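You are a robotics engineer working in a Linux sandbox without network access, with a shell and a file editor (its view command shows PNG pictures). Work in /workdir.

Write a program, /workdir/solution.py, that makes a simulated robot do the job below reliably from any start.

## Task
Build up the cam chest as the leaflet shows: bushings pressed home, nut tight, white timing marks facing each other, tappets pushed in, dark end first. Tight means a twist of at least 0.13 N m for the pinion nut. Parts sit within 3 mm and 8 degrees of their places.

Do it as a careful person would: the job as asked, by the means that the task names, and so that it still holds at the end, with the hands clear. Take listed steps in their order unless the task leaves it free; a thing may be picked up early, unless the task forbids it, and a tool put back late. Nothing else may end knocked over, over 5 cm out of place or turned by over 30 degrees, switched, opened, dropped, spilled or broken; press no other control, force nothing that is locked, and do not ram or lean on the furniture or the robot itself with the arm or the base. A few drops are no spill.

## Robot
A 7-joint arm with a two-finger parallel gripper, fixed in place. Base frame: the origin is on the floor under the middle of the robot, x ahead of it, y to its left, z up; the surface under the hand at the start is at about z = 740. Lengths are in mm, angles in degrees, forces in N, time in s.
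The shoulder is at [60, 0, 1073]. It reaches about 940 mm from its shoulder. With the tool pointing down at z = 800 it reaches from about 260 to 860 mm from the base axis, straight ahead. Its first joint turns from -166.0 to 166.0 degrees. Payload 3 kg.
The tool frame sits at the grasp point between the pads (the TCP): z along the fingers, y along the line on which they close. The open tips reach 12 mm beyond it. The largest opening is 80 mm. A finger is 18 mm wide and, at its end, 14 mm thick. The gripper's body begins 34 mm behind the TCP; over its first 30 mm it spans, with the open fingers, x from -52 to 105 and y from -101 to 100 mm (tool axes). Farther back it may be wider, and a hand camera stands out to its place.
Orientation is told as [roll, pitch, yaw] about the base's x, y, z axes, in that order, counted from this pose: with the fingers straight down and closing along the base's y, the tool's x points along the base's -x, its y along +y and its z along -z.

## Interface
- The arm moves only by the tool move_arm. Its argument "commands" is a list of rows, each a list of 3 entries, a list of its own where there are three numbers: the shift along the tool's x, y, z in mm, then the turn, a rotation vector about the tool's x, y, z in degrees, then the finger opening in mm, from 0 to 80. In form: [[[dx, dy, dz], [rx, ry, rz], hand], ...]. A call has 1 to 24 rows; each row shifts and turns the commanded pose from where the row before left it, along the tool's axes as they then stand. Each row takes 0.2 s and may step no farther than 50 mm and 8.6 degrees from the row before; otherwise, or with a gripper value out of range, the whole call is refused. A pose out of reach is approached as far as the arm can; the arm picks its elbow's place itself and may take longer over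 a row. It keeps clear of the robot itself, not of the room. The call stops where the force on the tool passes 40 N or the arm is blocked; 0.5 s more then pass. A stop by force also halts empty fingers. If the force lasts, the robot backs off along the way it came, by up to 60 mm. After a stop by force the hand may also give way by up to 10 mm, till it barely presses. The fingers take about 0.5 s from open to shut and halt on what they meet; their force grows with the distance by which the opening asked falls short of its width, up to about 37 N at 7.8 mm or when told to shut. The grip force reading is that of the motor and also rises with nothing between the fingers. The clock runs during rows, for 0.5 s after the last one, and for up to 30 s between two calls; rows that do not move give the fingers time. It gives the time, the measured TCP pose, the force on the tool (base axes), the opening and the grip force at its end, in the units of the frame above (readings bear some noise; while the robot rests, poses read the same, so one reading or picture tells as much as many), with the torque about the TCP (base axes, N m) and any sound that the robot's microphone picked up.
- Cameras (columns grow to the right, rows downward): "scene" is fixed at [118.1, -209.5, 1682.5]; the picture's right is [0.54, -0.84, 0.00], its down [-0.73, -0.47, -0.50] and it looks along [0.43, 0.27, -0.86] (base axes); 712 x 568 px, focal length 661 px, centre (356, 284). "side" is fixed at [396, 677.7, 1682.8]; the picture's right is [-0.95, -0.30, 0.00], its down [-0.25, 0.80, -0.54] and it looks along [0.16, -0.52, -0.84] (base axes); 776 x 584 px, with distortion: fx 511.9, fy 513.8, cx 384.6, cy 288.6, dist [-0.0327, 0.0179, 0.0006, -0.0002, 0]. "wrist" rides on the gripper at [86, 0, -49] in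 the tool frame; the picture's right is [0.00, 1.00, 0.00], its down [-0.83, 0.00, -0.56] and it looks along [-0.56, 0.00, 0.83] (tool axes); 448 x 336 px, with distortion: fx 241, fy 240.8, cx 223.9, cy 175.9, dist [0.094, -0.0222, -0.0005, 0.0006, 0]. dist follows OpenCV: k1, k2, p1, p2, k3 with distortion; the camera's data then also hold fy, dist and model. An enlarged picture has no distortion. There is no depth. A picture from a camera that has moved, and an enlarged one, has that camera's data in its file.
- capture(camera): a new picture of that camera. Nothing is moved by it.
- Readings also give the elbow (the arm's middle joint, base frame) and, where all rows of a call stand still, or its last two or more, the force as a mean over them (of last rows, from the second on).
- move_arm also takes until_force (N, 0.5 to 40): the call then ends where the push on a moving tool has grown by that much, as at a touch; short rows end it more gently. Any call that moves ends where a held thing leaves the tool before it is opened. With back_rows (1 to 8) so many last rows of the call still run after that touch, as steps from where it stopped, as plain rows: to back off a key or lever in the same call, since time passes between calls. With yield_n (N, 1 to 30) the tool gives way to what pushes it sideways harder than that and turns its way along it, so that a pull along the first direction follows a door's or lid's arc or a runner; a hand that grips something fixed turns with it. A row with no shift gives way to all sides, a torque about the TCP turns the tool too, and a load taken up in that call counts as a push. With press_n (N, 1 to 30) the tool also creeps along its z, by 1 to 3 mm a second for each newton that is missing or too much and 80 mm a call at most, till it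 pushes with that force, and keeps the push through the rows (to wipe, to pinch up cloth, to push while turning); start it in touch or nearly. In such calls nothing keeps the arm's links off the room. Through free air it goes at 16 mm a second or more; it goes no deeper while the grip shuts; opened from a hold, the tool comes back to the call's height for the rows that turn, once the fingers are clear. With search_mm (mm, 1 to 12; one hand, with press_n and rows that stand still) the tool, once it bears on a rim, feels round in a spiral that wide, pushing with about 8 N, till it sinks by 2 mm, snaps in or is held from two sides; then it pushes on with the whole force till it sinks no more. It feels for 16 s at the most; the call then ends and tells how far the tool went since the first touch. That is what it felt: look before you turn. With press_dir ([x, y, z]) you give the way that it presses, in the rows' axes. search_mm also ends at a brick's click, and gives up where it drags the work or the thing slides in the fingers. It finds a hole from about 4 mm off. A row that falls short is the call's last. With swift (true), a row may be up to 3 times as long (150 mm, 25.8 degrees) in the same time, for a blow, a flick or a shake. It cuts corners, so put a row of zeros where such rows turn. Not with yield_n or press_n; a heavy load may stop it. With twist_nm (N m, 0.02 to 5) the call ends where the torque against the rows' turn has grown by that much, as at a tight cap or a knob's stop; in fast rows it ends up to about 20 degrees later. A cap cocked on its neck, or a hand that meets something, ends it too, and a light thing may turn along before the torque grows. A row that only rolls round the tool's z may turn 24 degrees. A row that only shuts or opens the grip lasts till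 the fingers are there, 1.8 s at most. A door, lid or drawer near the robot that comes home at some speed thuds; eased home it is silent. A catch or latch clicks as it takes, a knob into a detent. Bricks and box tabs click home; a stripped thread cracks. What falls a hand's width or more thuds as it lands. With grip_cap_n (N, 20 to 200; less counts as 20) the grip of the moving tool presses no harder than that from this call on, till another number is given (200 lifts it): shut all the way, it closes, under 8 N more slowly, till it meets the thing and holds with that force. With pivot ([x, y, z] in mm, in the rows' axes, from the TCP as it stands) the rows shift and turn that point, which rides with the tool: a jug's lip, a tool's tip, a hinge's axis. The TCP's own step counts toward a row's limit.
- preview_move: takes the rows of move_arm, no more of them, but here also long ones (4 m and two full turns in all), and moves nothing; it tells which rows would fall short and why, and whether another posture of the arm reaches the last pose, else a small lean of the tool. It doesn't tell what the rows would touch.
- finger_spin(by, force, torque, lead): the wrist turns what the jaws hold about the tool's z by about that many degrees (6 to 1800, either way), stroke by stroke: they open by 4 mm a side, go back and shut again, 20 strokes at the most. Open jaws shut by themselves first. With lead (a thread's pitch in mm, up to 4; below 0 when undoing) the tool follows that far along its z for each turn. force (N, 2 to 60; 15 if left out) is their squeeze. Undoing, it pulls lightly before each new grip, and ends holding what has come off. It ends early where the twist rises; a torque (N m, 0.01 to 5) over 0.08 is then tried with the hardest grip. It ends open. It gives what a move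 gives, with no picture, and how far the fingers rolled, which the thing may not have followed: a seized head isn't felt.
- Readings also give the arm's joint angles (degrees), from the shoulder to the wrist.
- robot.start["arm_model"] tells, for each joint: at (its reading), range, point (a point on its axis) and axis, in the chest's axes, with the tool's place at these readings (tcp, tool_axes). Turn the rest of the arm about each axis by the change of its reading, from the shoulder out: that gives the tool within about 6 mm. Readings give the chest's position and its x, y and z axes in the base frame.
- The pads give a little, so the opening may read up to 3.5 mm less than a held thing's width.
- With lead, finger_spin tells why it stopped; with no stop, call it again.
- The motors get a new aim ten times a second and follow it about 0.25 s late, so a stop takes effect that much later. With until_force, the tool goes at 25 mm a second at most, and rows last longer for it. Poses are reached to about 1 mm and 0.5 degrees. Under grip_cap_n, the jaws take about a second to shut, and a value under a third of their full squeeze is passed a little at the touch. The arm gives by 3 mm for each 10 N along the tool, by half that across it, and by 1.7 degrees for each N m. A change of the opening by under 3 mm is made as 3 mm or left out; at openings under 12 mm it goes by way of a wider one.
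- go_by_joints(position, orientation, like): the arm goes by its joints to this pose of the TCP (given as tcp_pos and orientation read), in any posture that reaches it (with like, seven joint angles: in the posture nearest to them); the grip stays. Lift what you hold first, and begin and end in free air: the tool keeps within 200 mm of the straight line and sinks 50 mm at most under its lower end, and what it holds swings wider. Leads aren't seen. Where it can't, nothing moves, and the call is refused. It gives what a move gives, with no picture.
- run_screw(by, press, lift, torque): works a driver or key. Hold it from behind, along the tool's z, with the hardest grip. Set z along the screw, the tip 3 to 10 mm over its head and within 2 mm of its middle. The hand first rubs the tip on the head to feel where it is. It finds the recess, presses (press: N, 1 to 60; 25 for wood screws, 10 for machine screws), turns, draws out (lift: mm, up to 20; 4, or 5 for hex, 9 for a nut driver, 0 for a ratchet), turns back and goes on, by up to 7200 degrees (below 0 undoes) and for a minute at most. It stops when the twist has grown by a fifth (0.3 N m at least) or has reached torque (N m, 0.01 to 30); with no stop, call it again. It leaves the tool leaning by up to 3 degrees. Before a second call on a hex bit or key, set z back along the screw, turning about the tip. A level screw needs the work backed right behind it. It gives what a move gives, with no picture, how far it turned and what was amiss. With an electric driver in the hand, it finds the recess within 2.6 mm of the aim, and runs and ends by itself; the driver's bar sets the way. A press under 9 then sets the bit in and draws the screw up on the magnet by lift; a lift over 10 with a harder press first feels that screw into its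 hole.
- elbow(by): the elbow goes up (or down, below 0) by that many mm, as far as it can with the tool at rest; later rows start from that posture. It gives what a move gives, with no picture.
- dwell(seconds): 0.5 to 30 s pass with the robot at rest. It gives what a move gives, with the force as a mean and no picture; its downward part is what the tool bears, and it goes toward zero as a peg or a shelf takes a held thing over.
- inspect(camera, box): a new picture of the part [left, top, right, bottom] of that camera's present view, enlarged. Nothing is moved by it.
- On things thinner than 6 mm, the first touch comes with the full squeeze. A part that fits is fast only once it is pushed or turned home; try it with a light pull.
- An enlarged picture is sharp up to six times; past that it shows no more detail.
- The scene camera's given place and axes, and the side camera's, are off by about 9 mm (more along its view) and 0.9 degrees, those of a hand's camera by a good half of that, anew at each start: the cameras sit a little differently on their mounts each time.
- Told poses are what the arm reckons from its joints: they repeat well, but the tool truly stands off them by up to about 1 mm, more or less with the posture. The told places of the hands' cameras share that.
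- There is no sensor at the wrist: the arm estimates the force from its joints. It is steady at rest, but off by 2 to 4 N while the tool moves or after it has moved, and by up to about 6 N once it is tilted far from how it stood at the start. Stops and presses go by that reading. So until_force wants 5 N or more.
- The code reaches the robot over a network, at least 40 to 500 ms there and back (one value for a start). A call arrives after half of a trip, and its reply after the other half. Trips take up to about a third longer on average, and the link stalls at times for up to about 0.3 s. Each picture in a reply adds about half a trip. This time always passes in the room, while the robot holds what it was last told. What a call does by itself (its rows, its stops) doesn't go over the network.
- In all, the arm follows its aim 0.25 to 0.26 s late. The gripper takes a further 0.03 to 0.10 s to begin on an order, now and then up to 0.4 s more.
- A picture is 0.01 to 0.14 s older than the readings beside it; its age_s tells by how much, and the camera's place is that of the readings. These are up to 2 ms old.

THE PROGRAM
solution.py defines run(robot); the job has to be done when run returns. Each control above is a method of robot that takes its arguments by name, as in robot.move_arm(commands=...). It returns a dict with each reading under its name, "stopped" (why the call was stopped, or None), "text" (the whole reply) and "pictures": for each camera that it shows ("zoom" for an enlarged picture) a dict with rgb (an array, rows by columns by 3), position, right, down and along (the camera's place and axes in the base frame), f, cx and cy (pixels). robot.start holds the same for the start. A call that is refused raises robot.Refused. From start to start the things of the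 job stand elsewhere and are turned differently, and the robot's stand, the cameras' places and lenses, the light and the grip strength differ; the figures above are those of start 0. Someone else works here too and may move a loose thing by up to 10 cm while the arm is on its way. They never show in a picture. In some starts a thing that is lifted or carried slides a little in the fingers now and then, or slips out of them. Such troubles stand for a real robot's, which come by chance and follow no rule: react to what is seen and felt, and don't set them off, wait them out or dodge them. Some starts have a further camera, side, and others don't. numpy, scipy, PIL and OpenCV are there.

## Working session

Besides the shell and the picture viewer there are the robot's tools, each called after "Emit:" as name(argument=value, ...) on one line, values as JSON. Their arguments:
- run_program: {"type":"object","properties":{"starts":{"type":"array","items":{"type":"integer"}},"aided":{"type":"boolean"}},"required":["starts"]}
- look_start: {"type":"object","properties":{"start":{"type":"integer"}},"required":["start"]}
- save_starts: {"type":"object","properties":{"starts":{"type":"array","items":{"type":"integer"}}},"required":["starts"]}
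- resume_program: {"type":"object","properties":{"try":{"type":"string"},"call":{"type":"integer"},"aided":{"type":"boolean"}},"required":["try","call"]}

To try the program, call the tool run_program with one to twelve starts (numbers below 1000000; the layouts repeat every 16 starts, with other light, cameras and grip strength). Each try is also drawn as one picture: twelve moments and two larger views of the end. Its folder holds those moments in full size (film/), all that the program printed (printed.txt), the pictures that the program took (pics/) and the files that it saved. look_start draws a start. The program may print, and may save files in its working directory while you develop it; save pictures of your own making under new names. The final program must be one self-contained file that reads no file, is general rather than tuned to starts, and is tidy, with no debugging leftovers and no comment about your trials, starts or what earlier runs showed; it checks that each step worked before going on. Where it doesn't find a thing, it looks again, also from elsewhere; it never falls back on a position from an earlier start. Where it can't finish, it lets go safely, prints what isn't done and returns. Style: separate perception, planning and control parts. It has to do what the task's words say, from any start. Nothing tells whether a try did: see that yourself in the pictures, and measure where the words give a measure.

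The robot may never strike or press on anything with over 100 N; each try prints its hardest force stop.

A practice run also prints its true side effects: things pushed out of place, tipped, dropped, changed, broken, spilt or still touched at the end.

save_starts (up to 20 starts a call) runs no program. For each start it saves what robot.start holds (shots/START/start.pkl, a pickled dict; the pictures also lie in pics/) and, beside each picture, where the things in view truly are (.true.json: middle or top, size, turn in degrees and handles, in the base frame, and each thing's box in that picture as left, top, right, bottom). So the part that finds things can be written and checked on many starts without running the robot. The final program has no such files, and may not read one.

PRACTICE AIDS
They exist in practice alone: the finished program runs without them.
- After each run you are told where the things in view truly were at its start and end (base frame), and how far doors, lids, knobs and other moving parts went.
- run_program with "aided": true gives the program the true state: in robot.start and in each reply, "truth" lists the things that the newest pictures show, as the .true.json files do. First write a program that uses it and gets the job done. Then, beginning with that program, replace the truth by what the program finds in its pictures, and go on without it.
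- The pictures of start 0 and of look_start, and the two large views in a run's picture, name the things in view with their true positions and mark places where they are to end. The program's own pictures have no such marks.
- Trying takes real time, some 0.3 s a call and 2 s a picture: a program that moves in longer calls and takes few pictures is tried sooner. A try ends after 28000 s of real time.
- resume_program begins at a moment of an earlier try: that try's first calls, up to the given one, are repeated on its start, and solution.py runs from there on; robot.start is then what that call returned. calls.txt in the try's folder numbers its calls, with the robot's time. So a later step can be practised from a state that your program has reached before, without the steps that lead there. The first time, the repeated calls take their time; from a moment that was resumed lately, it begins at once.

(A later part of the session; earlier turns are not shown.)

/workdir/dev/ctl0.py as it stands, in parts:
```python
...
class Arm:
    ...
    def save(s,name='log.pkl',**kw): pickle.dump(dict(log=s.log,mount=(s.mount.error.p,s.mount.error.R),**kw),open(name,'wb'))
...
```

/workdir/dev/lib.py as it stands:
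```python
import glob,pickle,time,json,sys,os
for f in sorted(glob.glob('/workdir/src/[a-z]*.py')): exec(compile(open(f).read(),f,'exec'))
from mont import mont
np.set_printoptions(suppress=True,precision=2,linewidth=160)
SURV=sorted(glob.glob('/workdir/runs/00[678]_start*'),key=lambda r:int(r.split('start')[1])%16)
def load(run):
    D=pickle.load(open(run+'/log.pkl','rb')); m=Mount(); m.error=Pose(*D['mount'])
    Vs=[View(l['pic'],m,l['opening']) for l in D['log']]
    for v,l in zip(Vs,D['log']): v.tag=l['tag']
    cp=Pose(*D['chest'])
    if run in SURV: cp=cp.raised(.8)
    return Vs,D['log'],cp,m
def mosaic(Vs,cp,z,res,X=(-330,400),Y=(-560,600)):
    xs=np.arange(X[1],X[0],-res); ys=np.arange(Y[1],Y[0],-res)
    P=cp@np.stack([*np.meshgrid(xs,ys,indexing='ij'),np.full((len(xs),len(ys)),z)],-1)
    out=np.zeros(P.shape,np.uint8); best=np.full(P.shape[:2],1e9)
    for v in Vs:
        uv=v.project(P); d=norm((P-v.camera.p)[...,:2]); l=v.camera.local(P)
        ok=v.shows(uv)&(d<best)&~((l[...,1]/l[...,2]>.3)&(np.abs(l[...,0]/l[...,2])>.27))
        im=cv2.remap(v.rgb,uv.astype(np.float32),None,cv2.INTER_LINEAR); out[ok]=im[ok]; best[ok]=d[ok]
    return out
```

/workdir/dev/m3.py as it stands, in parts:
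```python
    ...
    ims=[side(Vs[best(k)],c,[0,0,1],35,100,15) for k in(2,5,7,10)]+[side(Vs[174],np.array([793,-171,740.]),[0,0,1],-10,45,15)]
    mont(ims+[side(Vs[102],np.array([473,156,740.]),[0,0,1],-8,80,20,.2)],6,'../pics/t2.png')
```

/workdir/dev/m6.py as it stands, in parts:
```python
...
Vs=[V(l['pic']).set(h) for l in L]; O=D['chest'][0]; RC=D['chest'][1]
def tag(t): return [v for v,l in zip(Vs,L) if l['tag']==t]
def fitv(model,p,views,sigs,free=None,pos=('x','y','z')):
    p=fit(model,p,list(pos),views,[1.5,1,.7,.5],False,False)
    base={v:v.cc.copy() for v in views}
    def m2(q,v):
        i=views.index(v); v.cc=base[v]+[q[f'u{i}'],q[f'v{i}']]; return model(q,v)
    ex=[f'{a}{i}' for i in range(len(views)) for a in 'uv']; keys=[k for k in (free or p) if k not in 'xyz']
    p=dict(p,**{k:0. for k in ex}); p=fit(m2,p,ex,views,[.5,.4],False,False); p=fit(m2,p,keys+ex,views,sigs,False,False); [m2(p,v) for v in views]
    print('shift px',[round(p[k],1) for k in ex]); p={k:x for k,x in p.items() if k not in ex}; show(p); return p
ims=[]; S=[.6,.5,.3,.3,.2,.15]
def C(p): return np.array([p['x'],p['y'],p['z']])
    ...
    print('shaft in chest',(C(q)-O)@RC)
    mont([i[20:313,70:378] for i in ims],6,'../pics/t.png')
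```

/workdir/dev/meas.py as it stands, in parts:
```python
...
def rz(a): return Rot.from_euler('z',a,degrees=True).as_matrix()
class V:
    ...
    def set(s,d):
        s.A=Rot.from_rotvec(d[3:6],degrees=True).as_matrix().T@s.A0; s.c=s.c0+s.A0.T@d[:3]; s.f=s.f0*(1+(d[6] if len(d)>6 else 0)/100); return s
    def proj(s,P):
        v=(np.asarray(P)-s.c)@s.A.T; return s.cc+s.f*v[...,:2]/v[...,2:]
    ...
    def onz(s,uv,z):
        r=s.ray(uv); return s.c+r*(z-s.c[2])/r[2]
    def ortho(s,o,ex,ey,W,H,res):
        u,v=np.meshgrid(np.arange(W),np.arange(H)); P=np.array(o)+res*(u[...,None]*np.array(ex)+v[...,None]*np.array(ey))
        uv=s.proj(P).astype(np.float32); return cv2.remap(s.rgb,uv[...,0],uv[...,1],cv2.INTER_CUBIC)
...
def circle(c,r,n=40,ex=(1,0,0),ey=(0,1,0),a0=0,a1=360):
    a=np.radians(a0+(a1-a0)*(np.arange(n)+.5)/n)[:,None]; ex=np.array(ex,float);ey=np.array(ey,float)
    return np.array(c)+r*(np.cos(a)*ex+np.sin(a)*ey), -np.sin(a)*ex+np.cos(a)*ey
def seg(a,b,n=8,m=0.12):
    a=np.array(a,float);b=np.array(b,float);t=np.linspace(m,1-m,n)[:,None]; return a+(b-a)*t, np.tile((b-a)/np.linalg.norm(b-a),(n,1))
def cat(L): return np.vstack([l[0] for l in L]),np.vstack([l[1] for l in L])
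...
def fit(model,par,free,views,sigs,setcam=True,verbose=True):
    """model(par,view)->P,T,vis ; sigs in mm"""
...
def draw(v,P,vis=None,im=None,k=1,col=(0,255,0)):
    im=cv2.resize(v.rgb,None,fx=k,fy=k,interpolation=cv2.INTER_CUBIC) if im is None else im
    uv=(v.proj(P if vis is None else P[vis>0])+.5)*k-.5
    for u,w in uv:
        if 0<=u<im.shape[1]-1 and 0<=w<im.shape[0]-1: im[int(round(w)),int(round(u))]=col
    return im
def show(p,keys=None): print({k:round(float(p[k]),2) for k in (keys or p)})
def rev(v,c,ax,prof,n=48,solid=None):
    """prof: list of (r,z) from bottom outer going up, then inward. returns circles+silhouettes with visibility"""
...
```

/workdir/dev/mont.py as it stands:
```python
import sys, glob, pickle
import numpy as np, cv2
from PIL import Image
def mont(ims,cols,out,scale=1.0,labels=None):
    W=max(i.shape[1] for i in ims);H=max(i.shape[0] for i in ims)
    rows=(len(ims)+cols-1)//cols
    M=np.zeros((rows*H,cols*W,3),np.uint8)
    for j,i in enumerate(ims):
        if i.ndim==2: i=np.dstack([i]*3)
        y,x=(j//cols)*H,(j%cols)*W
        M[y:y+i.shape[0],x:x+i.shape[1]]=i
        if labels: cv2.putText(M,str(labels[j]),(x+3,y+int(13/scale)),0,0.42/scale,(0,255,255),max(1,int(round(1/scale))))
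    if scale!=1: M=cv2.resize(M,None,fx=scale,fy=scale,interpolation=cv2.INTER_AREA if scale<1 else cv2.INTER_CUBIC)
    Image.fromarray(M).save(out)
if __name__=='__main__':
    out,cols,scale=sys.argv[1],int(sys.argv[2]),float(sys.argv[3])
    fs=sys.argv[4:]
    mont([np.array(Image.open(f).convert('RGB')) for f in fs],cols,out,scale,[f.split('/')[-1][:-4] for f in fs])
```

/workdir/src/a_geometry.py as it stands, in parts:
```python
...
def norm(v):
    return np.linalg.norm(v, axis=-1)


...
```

View /workdir/pics/t.png

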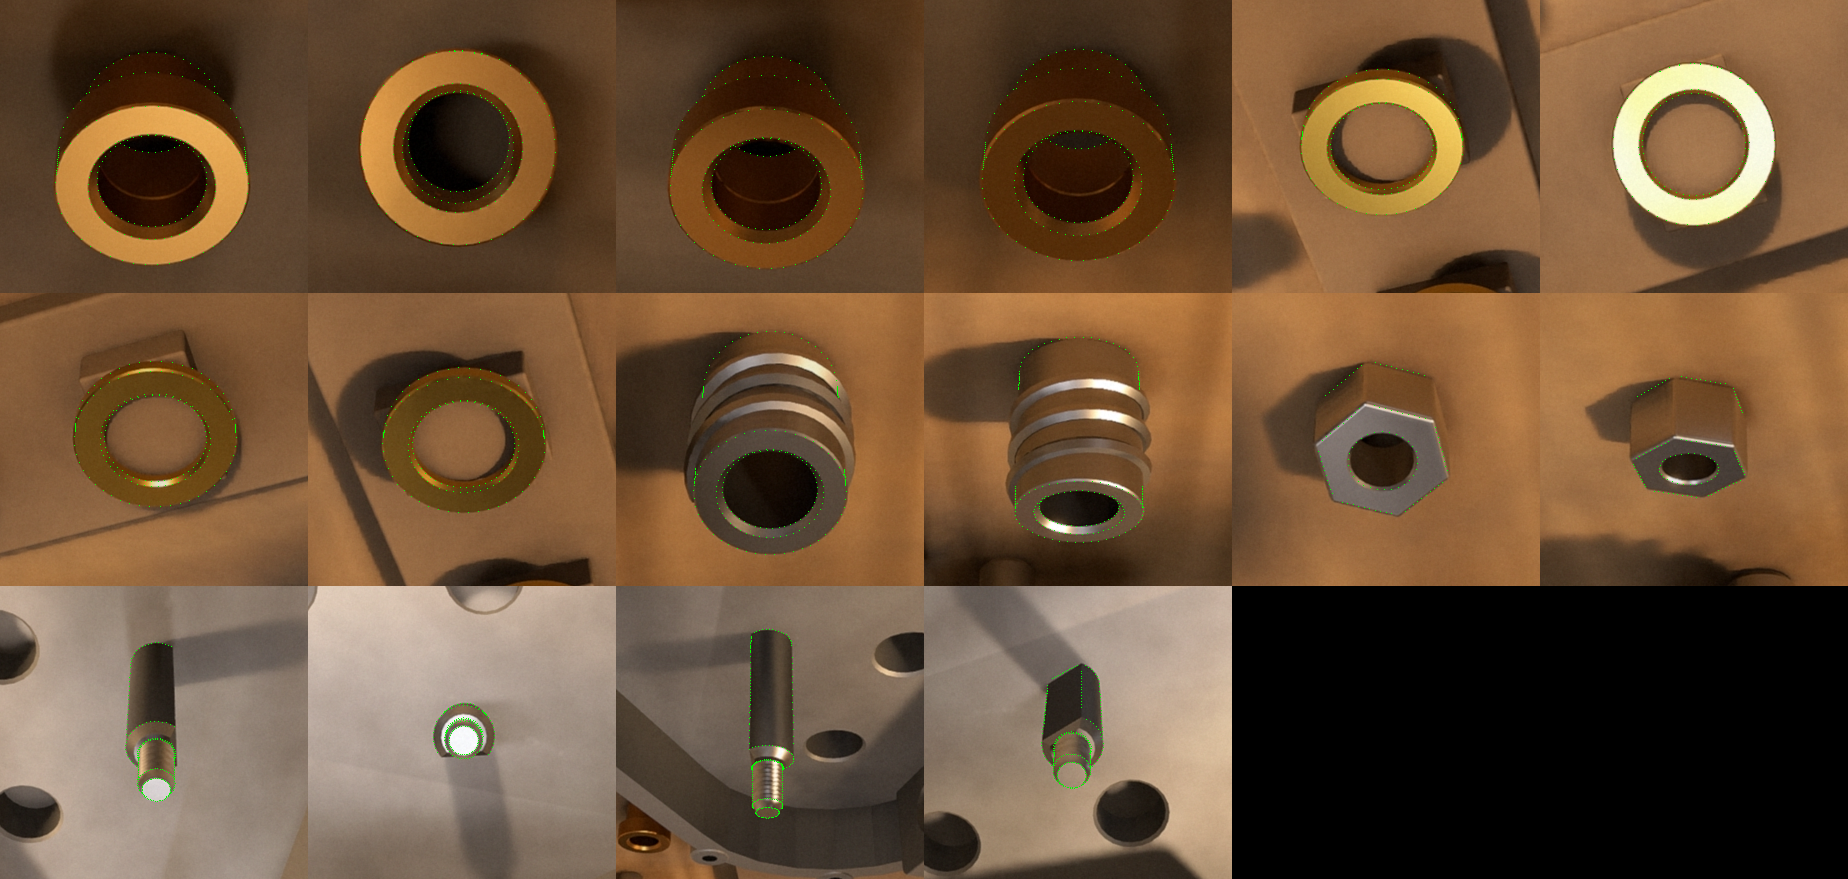

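```bash
cd /workdir/dev && cat > m7.py <<'E'
from m6 import *
import m6
def tooth(c,a,p,z):
    R=rz(a); return [seg(c+R@[p['ta'],s*p['wa'],z],c+R@[p['tb'],s*p['wb'],z],4) for s in(1,-1)]
def mark(c,a,p,z):
    R=rz(a); q=[c+R@[r,s*p['mw'],z] for r,s in((p['m0'],1),(p['m1'],1),(p['m1'],-1),(p['m0'],-1))]; return [seg(q[k],q[k-1],6) for k in range(4)]
def polar(v,c,r0,r1):
    a,r=np.meshgrid(np.radians(np.arange(0,360,.25)),np.linspace(r1,r0,90)); P=c+np.stack([r*np.cos(a),r*np.sin(a),0*r],-1); return cv2.remap(v.rgb,v.proj(P).astype(np.float32),None,cv2.INTER_CUBIC)
def mp(p,v):
    c=C(p); R=rz(p['af']); w=np.sqrt(p['ri']**2-p['fl']**2); h=np.degrees(np.arccos(p['fl']/p['ri']))
    P,T=cat([circle(c,p['ri'],40,a0=p['af']+h,a1=p['af']+360-h),seg(c+R@[p['fl'],w,0],c+R@[p['fl'],-w,0])]+mark(c,p['a'],p,p['mz'])+[circle(c,p['rr'],3,a0=p['a']+30*k+8,a1=p['a']+30*k+22) for k in range(12)])
    return P,T,np.ones(len(P))
vs=tag('pinion'); c=vs[1].onz([60+(440/.9-328),20+(654/.9-586)],750); k=vs[1].onz([60+(360/.9-328),20+(674/.9-586)],750)-c; a=np.degrees(np.arctan2(k[1],k[0]))
n=fitv(mp,dict(x=c[0],y=c[1],z=750,a=a,af=a+175,ri=7.4,fl=5.2,rr=10.5,m0=8,m1=15.5,mw=1.1,mz=0.1),vs,S,pos=['x','y','z','a','af']); ims+=[draw(v,*mp(n,v)[::2]) for v in vs[1:6:2]]
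print([t for t in L[66]['truth'] if 'pinion' in t['name']])
R=rz(n['a']); ims.append(vs[1].ortho(C(n)+R@[-18,18,0],R[:,0],-R[:,1],333,333,36/333))
pol=[polar(vs[1],C(n),4,17)]
for name,x,y in(('yellow',431,280),('green',718,208),('red',484,76),('blue',454,-170)):
    vs=tag(name)
    def mg(p,v): return rev(v,C(p),[0,0,1],[(p['rr'],50),(p['rd'],50),(p['rs'],50),(p['rs'],p['z6']),(p['rt'],p['zt']),(p['rp'],p['zt'])])
    g=fitv(mg,dict(x=x,y=y,z=740,rr=24.4,rd=19.75,rs=8,z6=70,rt=6.7,rp=6.2,zt=72),vs,S)
    pp=[polar(v,C(g)+[0,0,50],14,31) for v in vs]; pm=np.median(pp,0).astype(np.uint8); pol.append(pm)
    w=pm[35:55,:,2].mean(0); from scipy import ndimage
    lab,k=ndimage.label(w>(w.max()*.4+np.median(w)*.6)); A=[np.mean(np.where(lab==i+1)[0])/4 for i in range(k)]
    t=pm[18:28].astype(float).mean((0,2)); F=np.fft.rfft(t-t.mean()); 
    def mm(p,v):
        P,T=cat(sum([mark(C(g),p[f'a{i}'],p,p['mz']) for i in range(k)],[])); return P,T,np.ones(len(P))
    p=dict(m0=16.5,m1=25.5,mw=2.1,mz=50.2,**{f'a{i}':A[i] for i in range(k)}); show(fit(mm,p,list(p),vs,S,False,False))
    print(name,np.abs(F[15:40]).argmax()+15,[t['yaw'] for t in L[Vs.index(vs[0])]['truth'] if name in t['name']])
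    if name=='yellow': ims.append(vs[1].ortho(C(g)+[-32,32,50],[1,0,0],[0,-1,0],333,333,64/333))
mont([i[:,:333] if i.shape[1]<400 else i[:,57:390] for i in ims],5,'../pics/t2.png',.86)
from PIL import Image
t=np.array(Image.open('../pics/t2.png')); t=np.pad(t,((0,0),(0,1440-t.shape[1]),(0,0))); Image.fromarray(np.vstack([t]+pol)).save('../pics/t.png')
E
python3 m7.py | grep -v shift
```

```text
{'x': 417.07, 'y': -350.93, 'z': 749.65, 'a': -95.48, 'af': 94.29, 'ri': 7.53, 'fl': 4.78, 'rr': 10.41, 'm0': 7.94, 'm1': 15.73, 'mw': 1.13, 'mz': 0.23}
[{'name': 'pinion gear', 'centre': [418.0, -351.0, 745.0], 'size': [32.0, 32.0, 10.0], 'yaw': 4.0, 'tilt': 0, 'foot_top_z': [740.0, 750.0]}]
{'x': 431.3, 'y': 279.81, 'z': 739.93, 'rr': 24.3, 'rd': 19.69, 'rs': 8.03, 'z6': 70.09, 'rt': 6.86, 'rp': 6.23, 'zt': 72.16}
{'m0': 15.52, 'm1': 24.87, 'mw': 2.16, 'mz': 50.28, 'a0': 69.71, 'a1': 147.24, 'a2': 349.53}
yellow 20 [-10.0]
{'x': 717.91, 'y': 207.71, 'z': 739.91, 'rr': 24.31, 'rd': 19.63, 'rs': 8.09, 'z6': 70.23, 'rt': 6.88, 'rp': 6.15, 'zt': 72.28}
{'m0': 15.5, 'm1': 24.86, 'mw': 2.14, 'mz': 50.33, 'a0': 79.51, 'a1': 282.03}
green 18 [-101.0]
{'x': 483.88, 'y': 75.68, 'z': 739.95, 'rr': 24.24, 'rd': 19.67, 'rs': 8.05, 'z6': 70.08, 'rt': 6.88, 'rp': 6.15, 'zt': 72.17}
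{'m0': 15.5, 'm1': 24.86, 'mw': 2.17, 'mz': 50.25, 'a0': 300.89}
red 21 [-37.0]
{'x': 453.95, 'y': -170.09, 'z': 739.98, 'rr': 24.27, 'rd': 19.67, 'rs': 8.03, 'z6': 70.1, 'rt': 6.87, 'rp': 6.18, 'zt': 72.16}
{'m0': 15.52, 'm1': 24.87, 'mw': 2.15, 'mz': 50.27, 'a0': 288.79}
blue 20 [86.0]
```

View /workdir/pics/t.png

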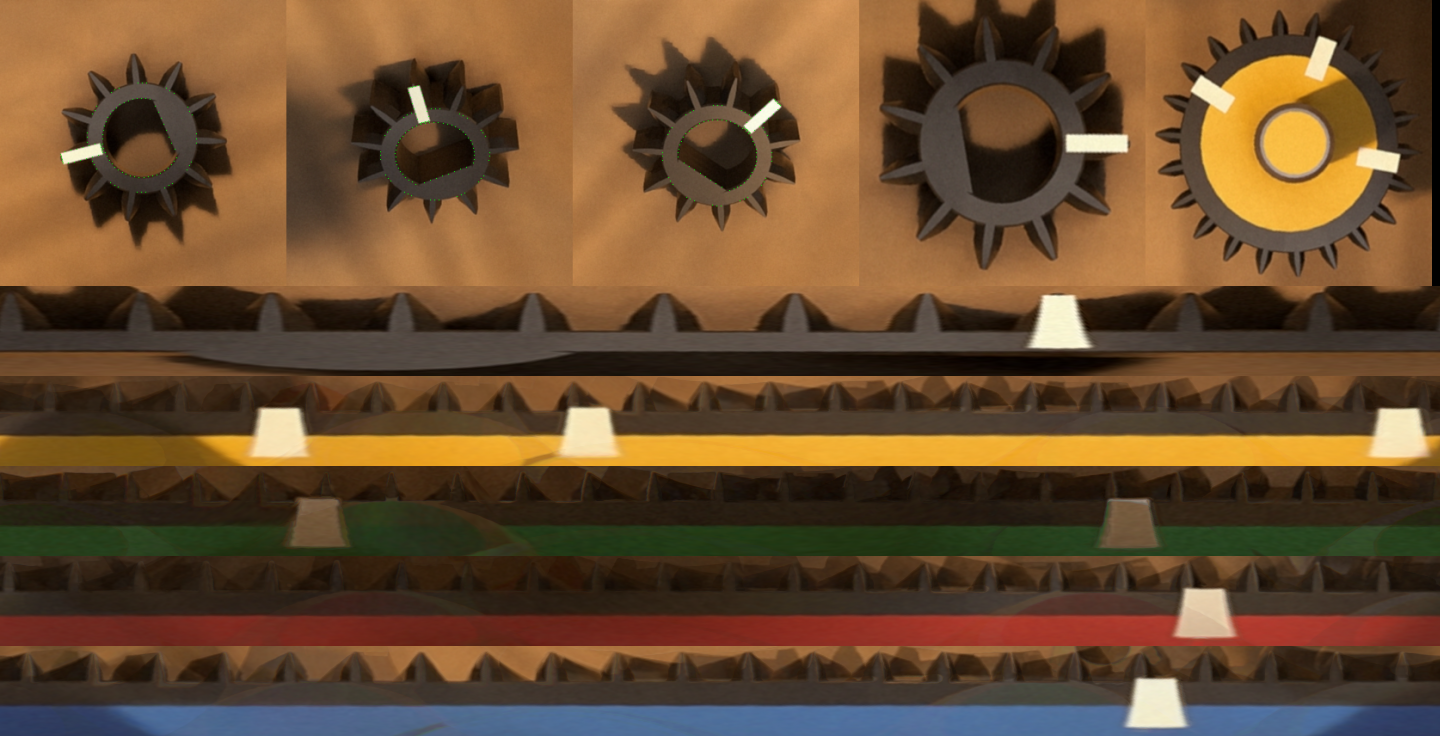

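```bash
cd /workdir
cd dev && cat > v1.py <<'E'
from lib import *
Vs,L,cp,m=load('/workdir/runs/009_start12')
S=[(i,v) for i,v in enumerate(Vs)][-9:]+[(i,v) for i,v in enumerate(Vs) if v.tag=='tappet'][:3]
mont([v.rgb for i,v in S],4,'../pics/t.png',0.9,[f'{i} {v.tag}' for i,v in S])
E
python3 v1.py
```

```text
(no output)
```

View /workdir/pics/t.png

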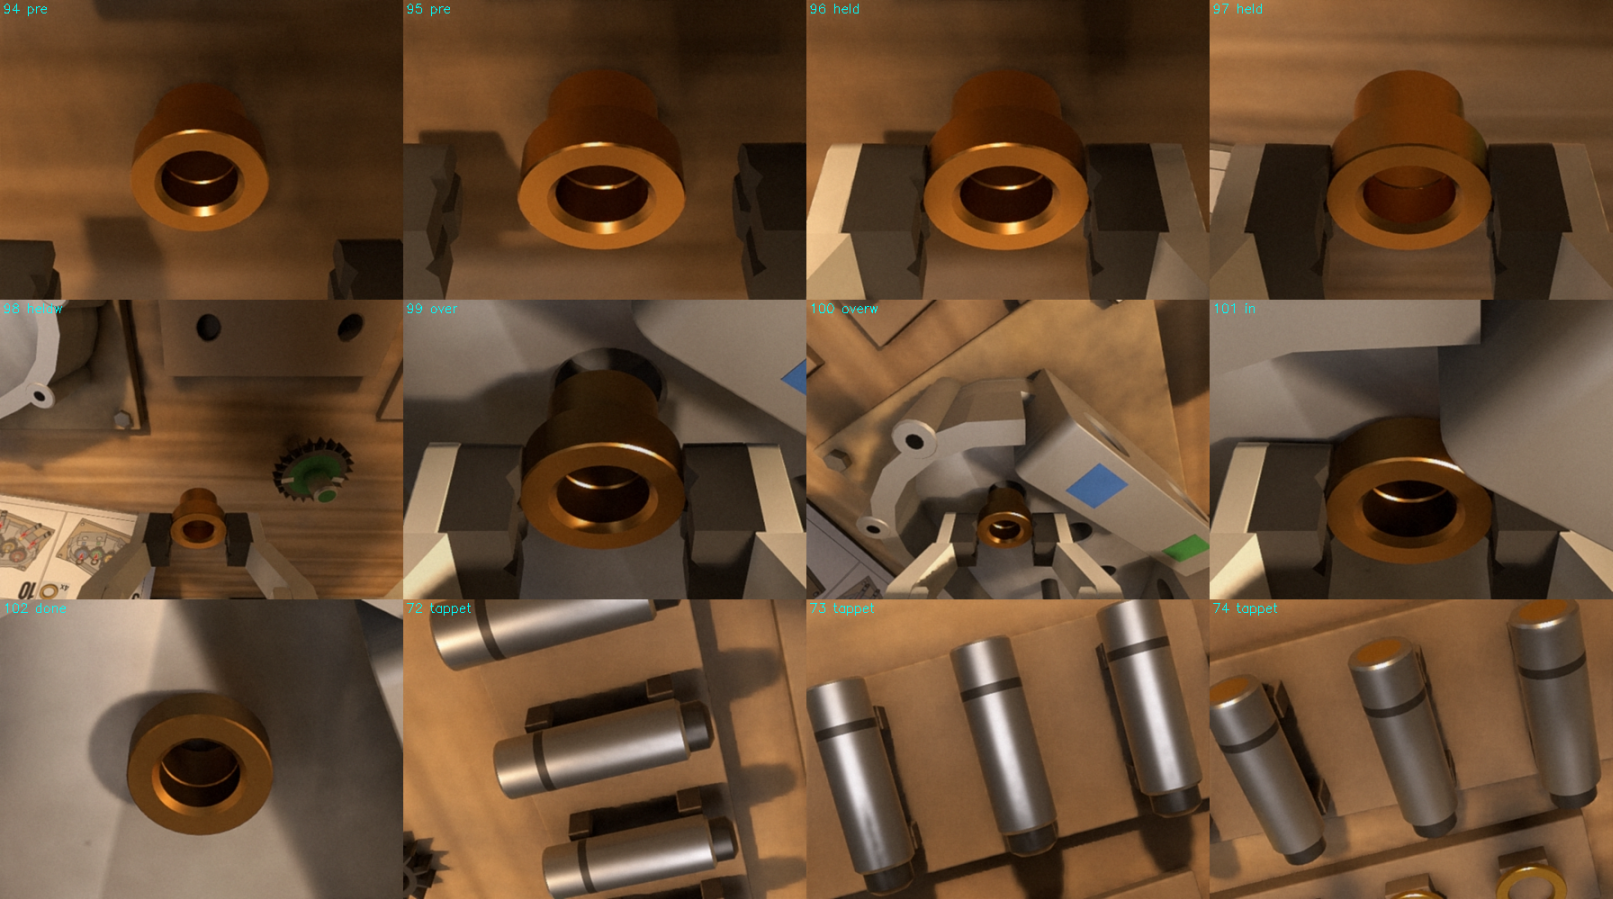

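```bash
cd /workdir/dev && cat > v2.py <<'E'
from lib import *
ims=[]
for k in map(int,sys.argv[1:]):
    Vs,L,cp,m=load(SURV[k]); ims.append(mosaic([v for v in Vs if v.tag=='survey'],cp,8,1.2))
mont(ims,2,'../pics/t.png',1,sys.argv[1:])
E
python3 v2.py 0 6 9 11
```

```text
(no output)
```

View /workdir/pics/t.png

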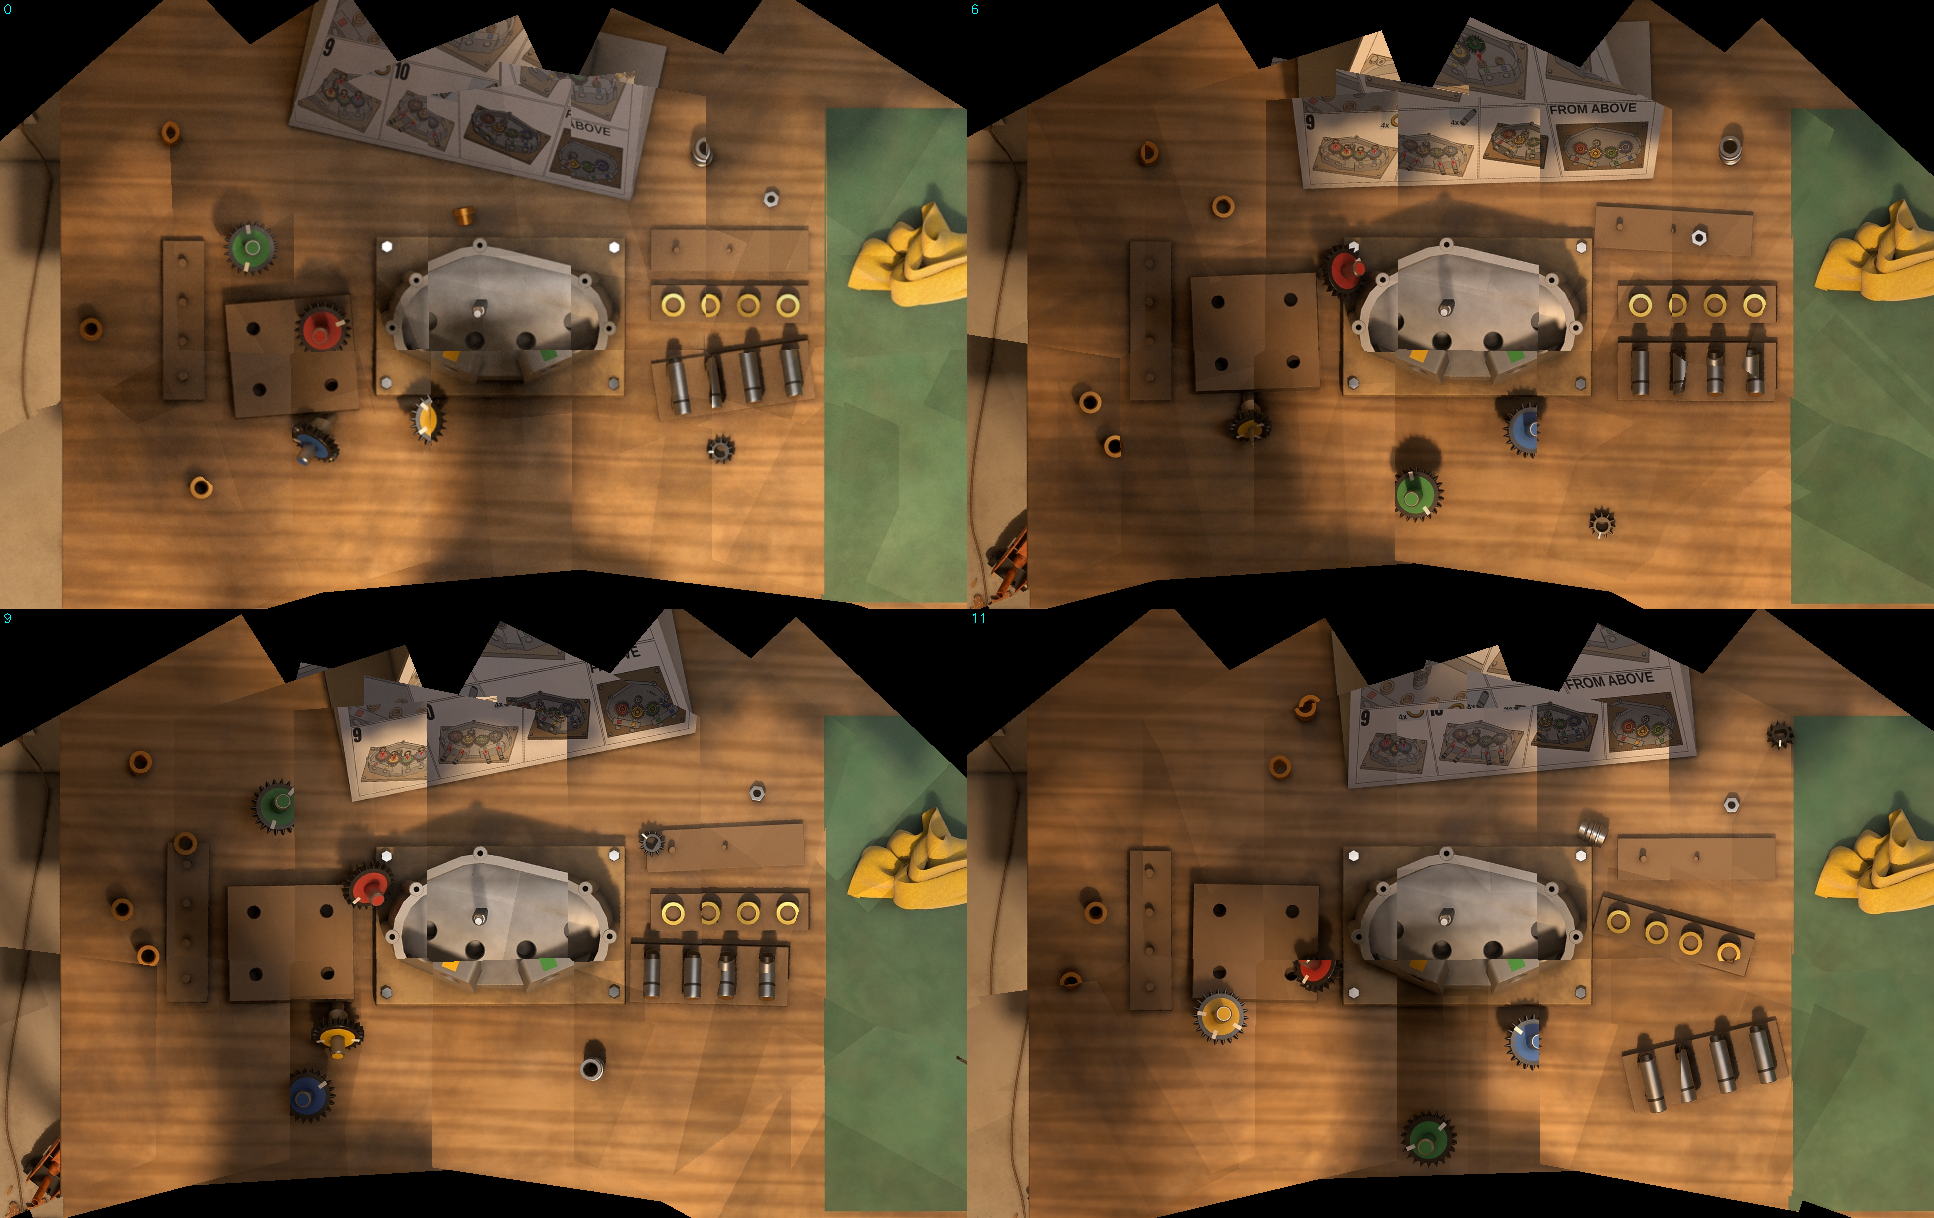

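```bash
cd /workdir/dev && cat > m8.py <<'E'
from meas import *
import glob
def ld(run):
    D=pickle.load(open(run+'/log.pkl','rb')); h=np.r_[D['mount'][0],Rot.from_matrix(D['mount'][1]).as_rotvec(degrees=True)]
    return [V(l['pic']).set(h) for l in D['log'] if l['tag'] in('survey','wide','find')],D['chest'][0]*[1,1,0]+[0,0,740]
Vs,O=ld('/workdir/runs/008_start11')
def near(c,m=40): return [v for v in Vs if (np.abs(v.proj(c)-[224,166])<[224-m,166-m]).all()]
def px(u,v): return O+[400-1.2*(v-609),600-1.2*(u-967),8]
if __name__=='__main__':
    ims=[]
    for c in (px(1256,940),px(1150,930),px(1696,857),px(1520,760)):
        ims+=[v.rgb for v in (near(c,25)*3)[:4]]
    mont(ims,4,'../pics/t.png')
E
python3 m8.py
```

```text
(no output)
```

View /workdir/pics/t.png

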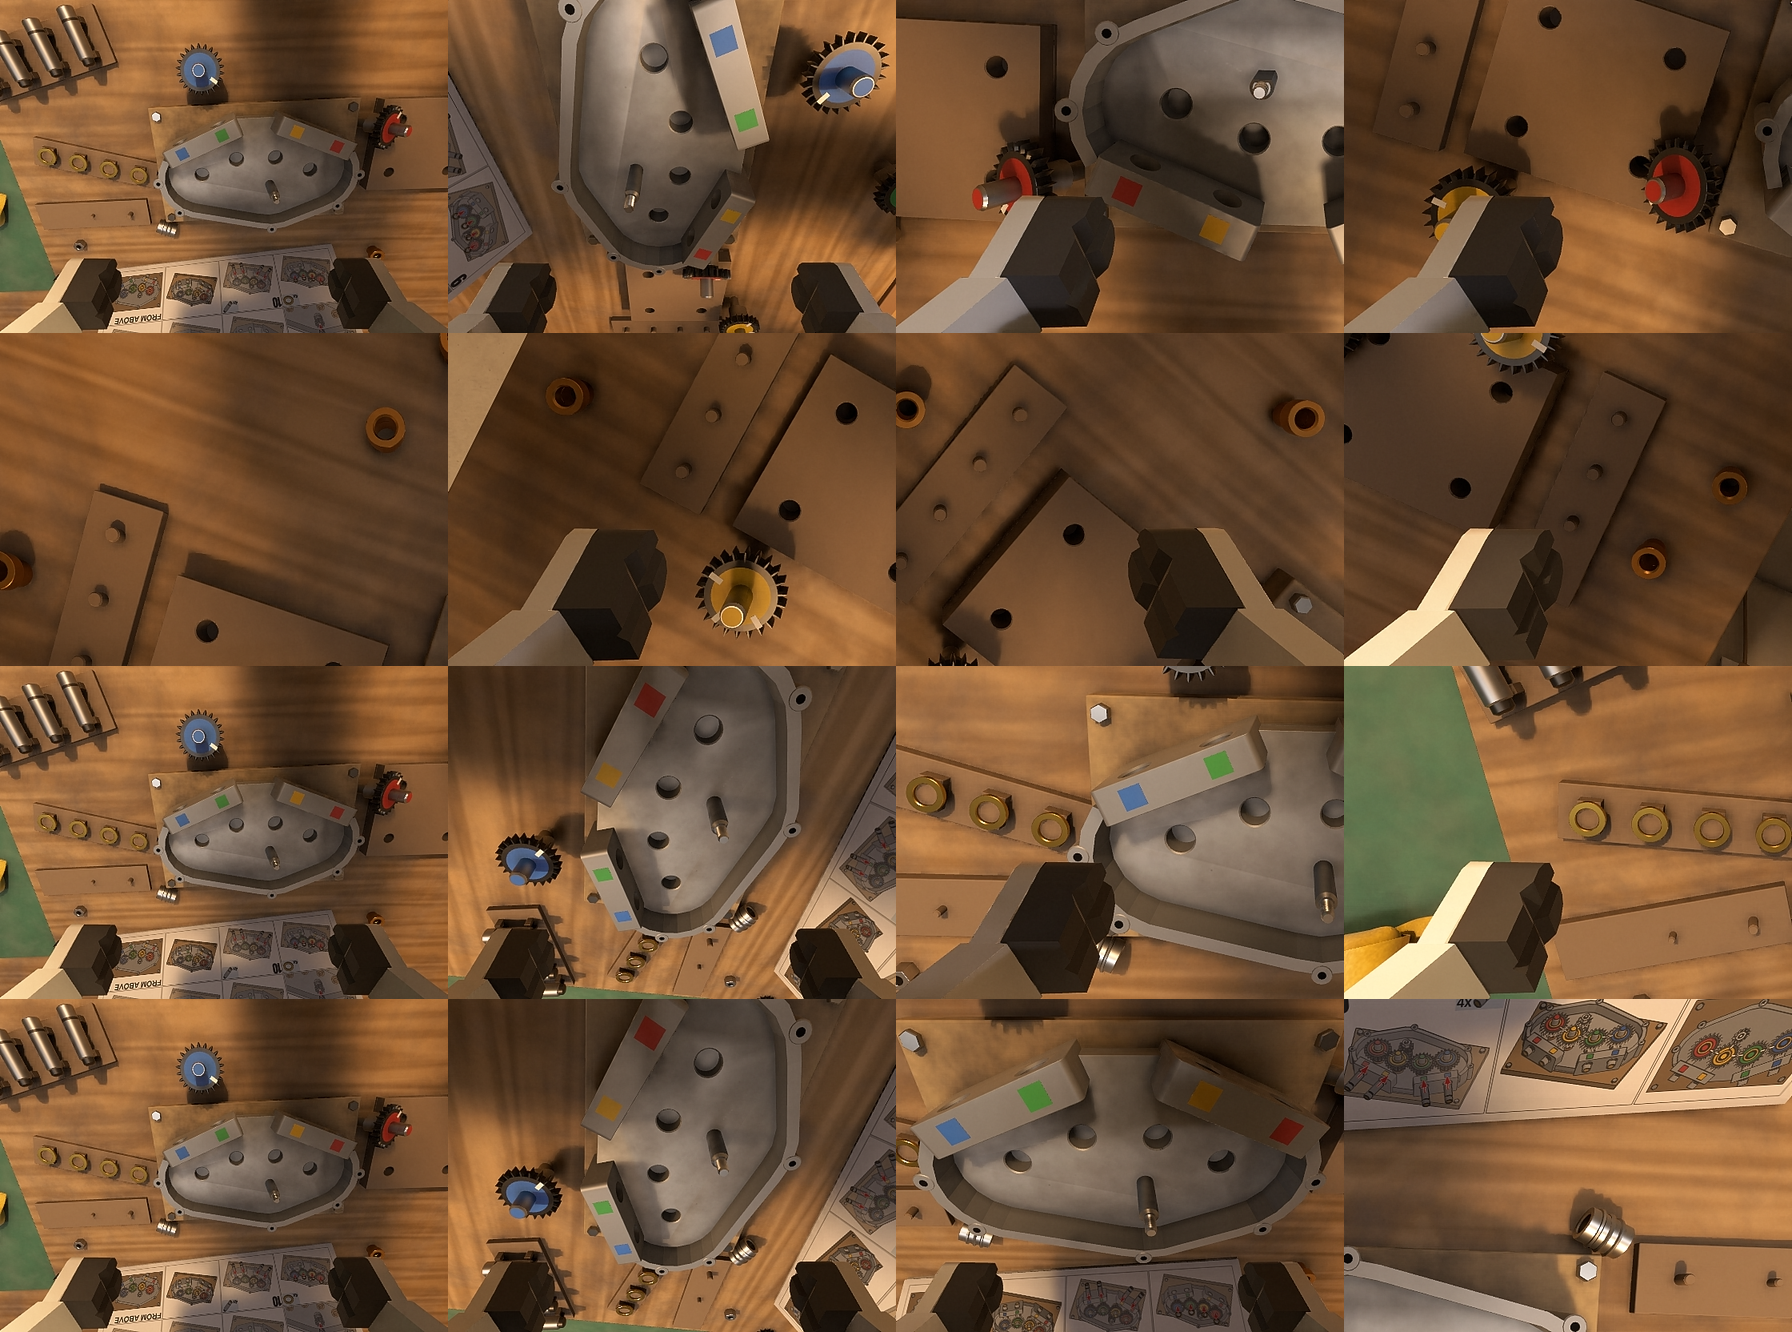

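```bash
cd /workdir/dev && cat > m9.py <<'E'
from m8 import *
def slab(p,v,extra=()):
    c=np.array([p['x'],p['y'],740]); R=rz(p['a']); q=[c+R@[a*p['L'],b*p['W'],p['H']] for a,b in((1,1),(1,-1),(-1,-1),(-1,1))]; dz=np.array([0,0,p['H']])
    S=[seg(q[k],q[k-1],40,.03) for k in range(4)]+[seg(q[k]-dz,q[k-1]-dz,40,.03) for k in range(4)]+[circle(c+R@[x,y,z],r,20) for x,y,z,r in extra]
    P,T=cat(S); return P,T,np.r_[np.ones(160),np.repeat([float(((q[k]+q[k-1])/2-dz-c)@(v.c-q[k])/np.linalg.norm((q[k]+q[k-1])/2-dz-c)>80) for k in range(4)],40),np.ones(20*len(extra))]
ims=[]
def go(m,p,k=2):
    c=np.array([p['x'],p['y'],748]); vs=[v for v in near(c,-30) if v.f>400]
    p=fit(m,p,['x','y','a'],vs,[4,3,2,1.5],False,False); p=fit(m,p,list(p),vs,[3,2,2,1.5,1,1,.7,.5,.5],False,False); show(p)
    vs.sort(key=lambda v:np.linalg.norm(v.proj(c)-[224,166])); ims.extend(draw(v,*m(p,v)[::2]) for v in vs[:k]); return p
c=px(1256,940); go(lambda p,v:slab(p,v,[(a*p['hx'],b*p['hy'],p['H'],p['r']) for a in(1,-1) for b in(1,-1)]),dict(x=c[0],y=c[1],a=0,L=68,W=74,H=22,hx=35,hy=41,r=7.5))
c=px(1150,930); go(lambda p,v:slab(p,v,[(a*p['hx'],0,p['h'],p['r']) for a in(1.5,.5,-.5,-1.5)]),dict(x=c[0],y=c[1],a=0,L=95,W=24,H=8,hx=46,h=18,r=5))
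c=px(1696,857); go(lambda p,v:slab(p,v,[(0,p['y1'],p['h1'],p['r1']),(0,p['y2'],p['h2'],p['r2'])]),dict(x=c[0],y=c[1],a=0,L=26,W=95,H=8,y1=65,h1=18,r1=4,y2=0,h2=16,r2=3))
p=go(lambda p,v:slab(p,v,[(a*p['hx'],b*p['hy'],p['h'],p['r']) for a in(1,-1) for b in(1,-1)]),dict(x=O[0]+21,y=O[1],a=0,L=93,W=148,H=12,hx=80,hy=135,h=17,r=6)); print(p['x']-O[0],p['y']-O[1])
# leaflet
a,b=px(1348,788),px(1696,757); c=(a+b)/2
def ml(p,v):
    c=np.array([p['x'],p['y'],740+p['z']]); R=rz(p['a']); u=R@[np.sin(np.radians(p['t'])),0,np.cos(np.radians(p['t']))]; A=c+R[:,1]*p['W']; B=c-R[:,1]*p['W']
    P,T=cat([seg(A,B,120,.02),seg(A,A+p['n']*u,60,.02),seg(B,B+p['n']*u,60,.02)]); return P,T,np.ones(len(P))
p=dict(x=c[0],y=c[1],z=3,a=5,W=176,t=25,n=25); vs=[v for v in Vs if v.f>400 and any(v in near(k,0) for k in(a,b,c))]
p=fit(ml,p,'x y z a W'.split(),vs,[5,4,3,2],False,False); p['n']=60; p=fit(ml,p,'x y z a W t'.split(),vs,[4,3,2,1],False,False); p['n']=200; p=fit(ml,p,'x y z a W t'.split(),vs,[3,2,1,.7],False,False); show(p)
ims+=[draw(v,*ml(p,v)[::2]) for v in [v for v in vs if v in near(a,30)][:2]+[v for v in vs if v in near(b,30)][:2]]
mont(ims,4,'../pics/t.png')
E
python3 m9.py
```

```text
{'x': 580.2, 'y': 274.04, 'a': -1.18, 'L': 70.05, 'W': 74.8, 'H': 21.53, 'hx': 40.04, 'hy': 45.02, 'r': 7.61}
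{'x': 595.16, 'y': 400.18, 'a': -0.03, 'L': 95.31, 'W': 24.62, 'H': 7.82, 'hx': 46.15, 'h': 14.92, 'r': 4.28}
{'x': 680.28, 'y': -255.08, 'a': 0.01, 'L': 24.99, 'W': 94.51, 'H': 7.73, 'y1': 65.01, 'h1': 18.83, 'r1': 3.41, 'y2': 0.07, 'h2': 14.6, 'r2': 2.25}
{'x': 600.38, 'y': 20.1, 'a': 0.01, 'L': 94.99, 'W': 149.16, 'H': 12.6, 'hx': 82.6, 'hy': 137.25, 'h': 17.18, 'r': 5.65}
20.401943786335096 0.13327389700393866
{'x': 785.68, 'y': -47.27, 'z': 4.62, 'a': 5.46, 'W': 175.24, 't': 23.47, 'n': 200.0}
```

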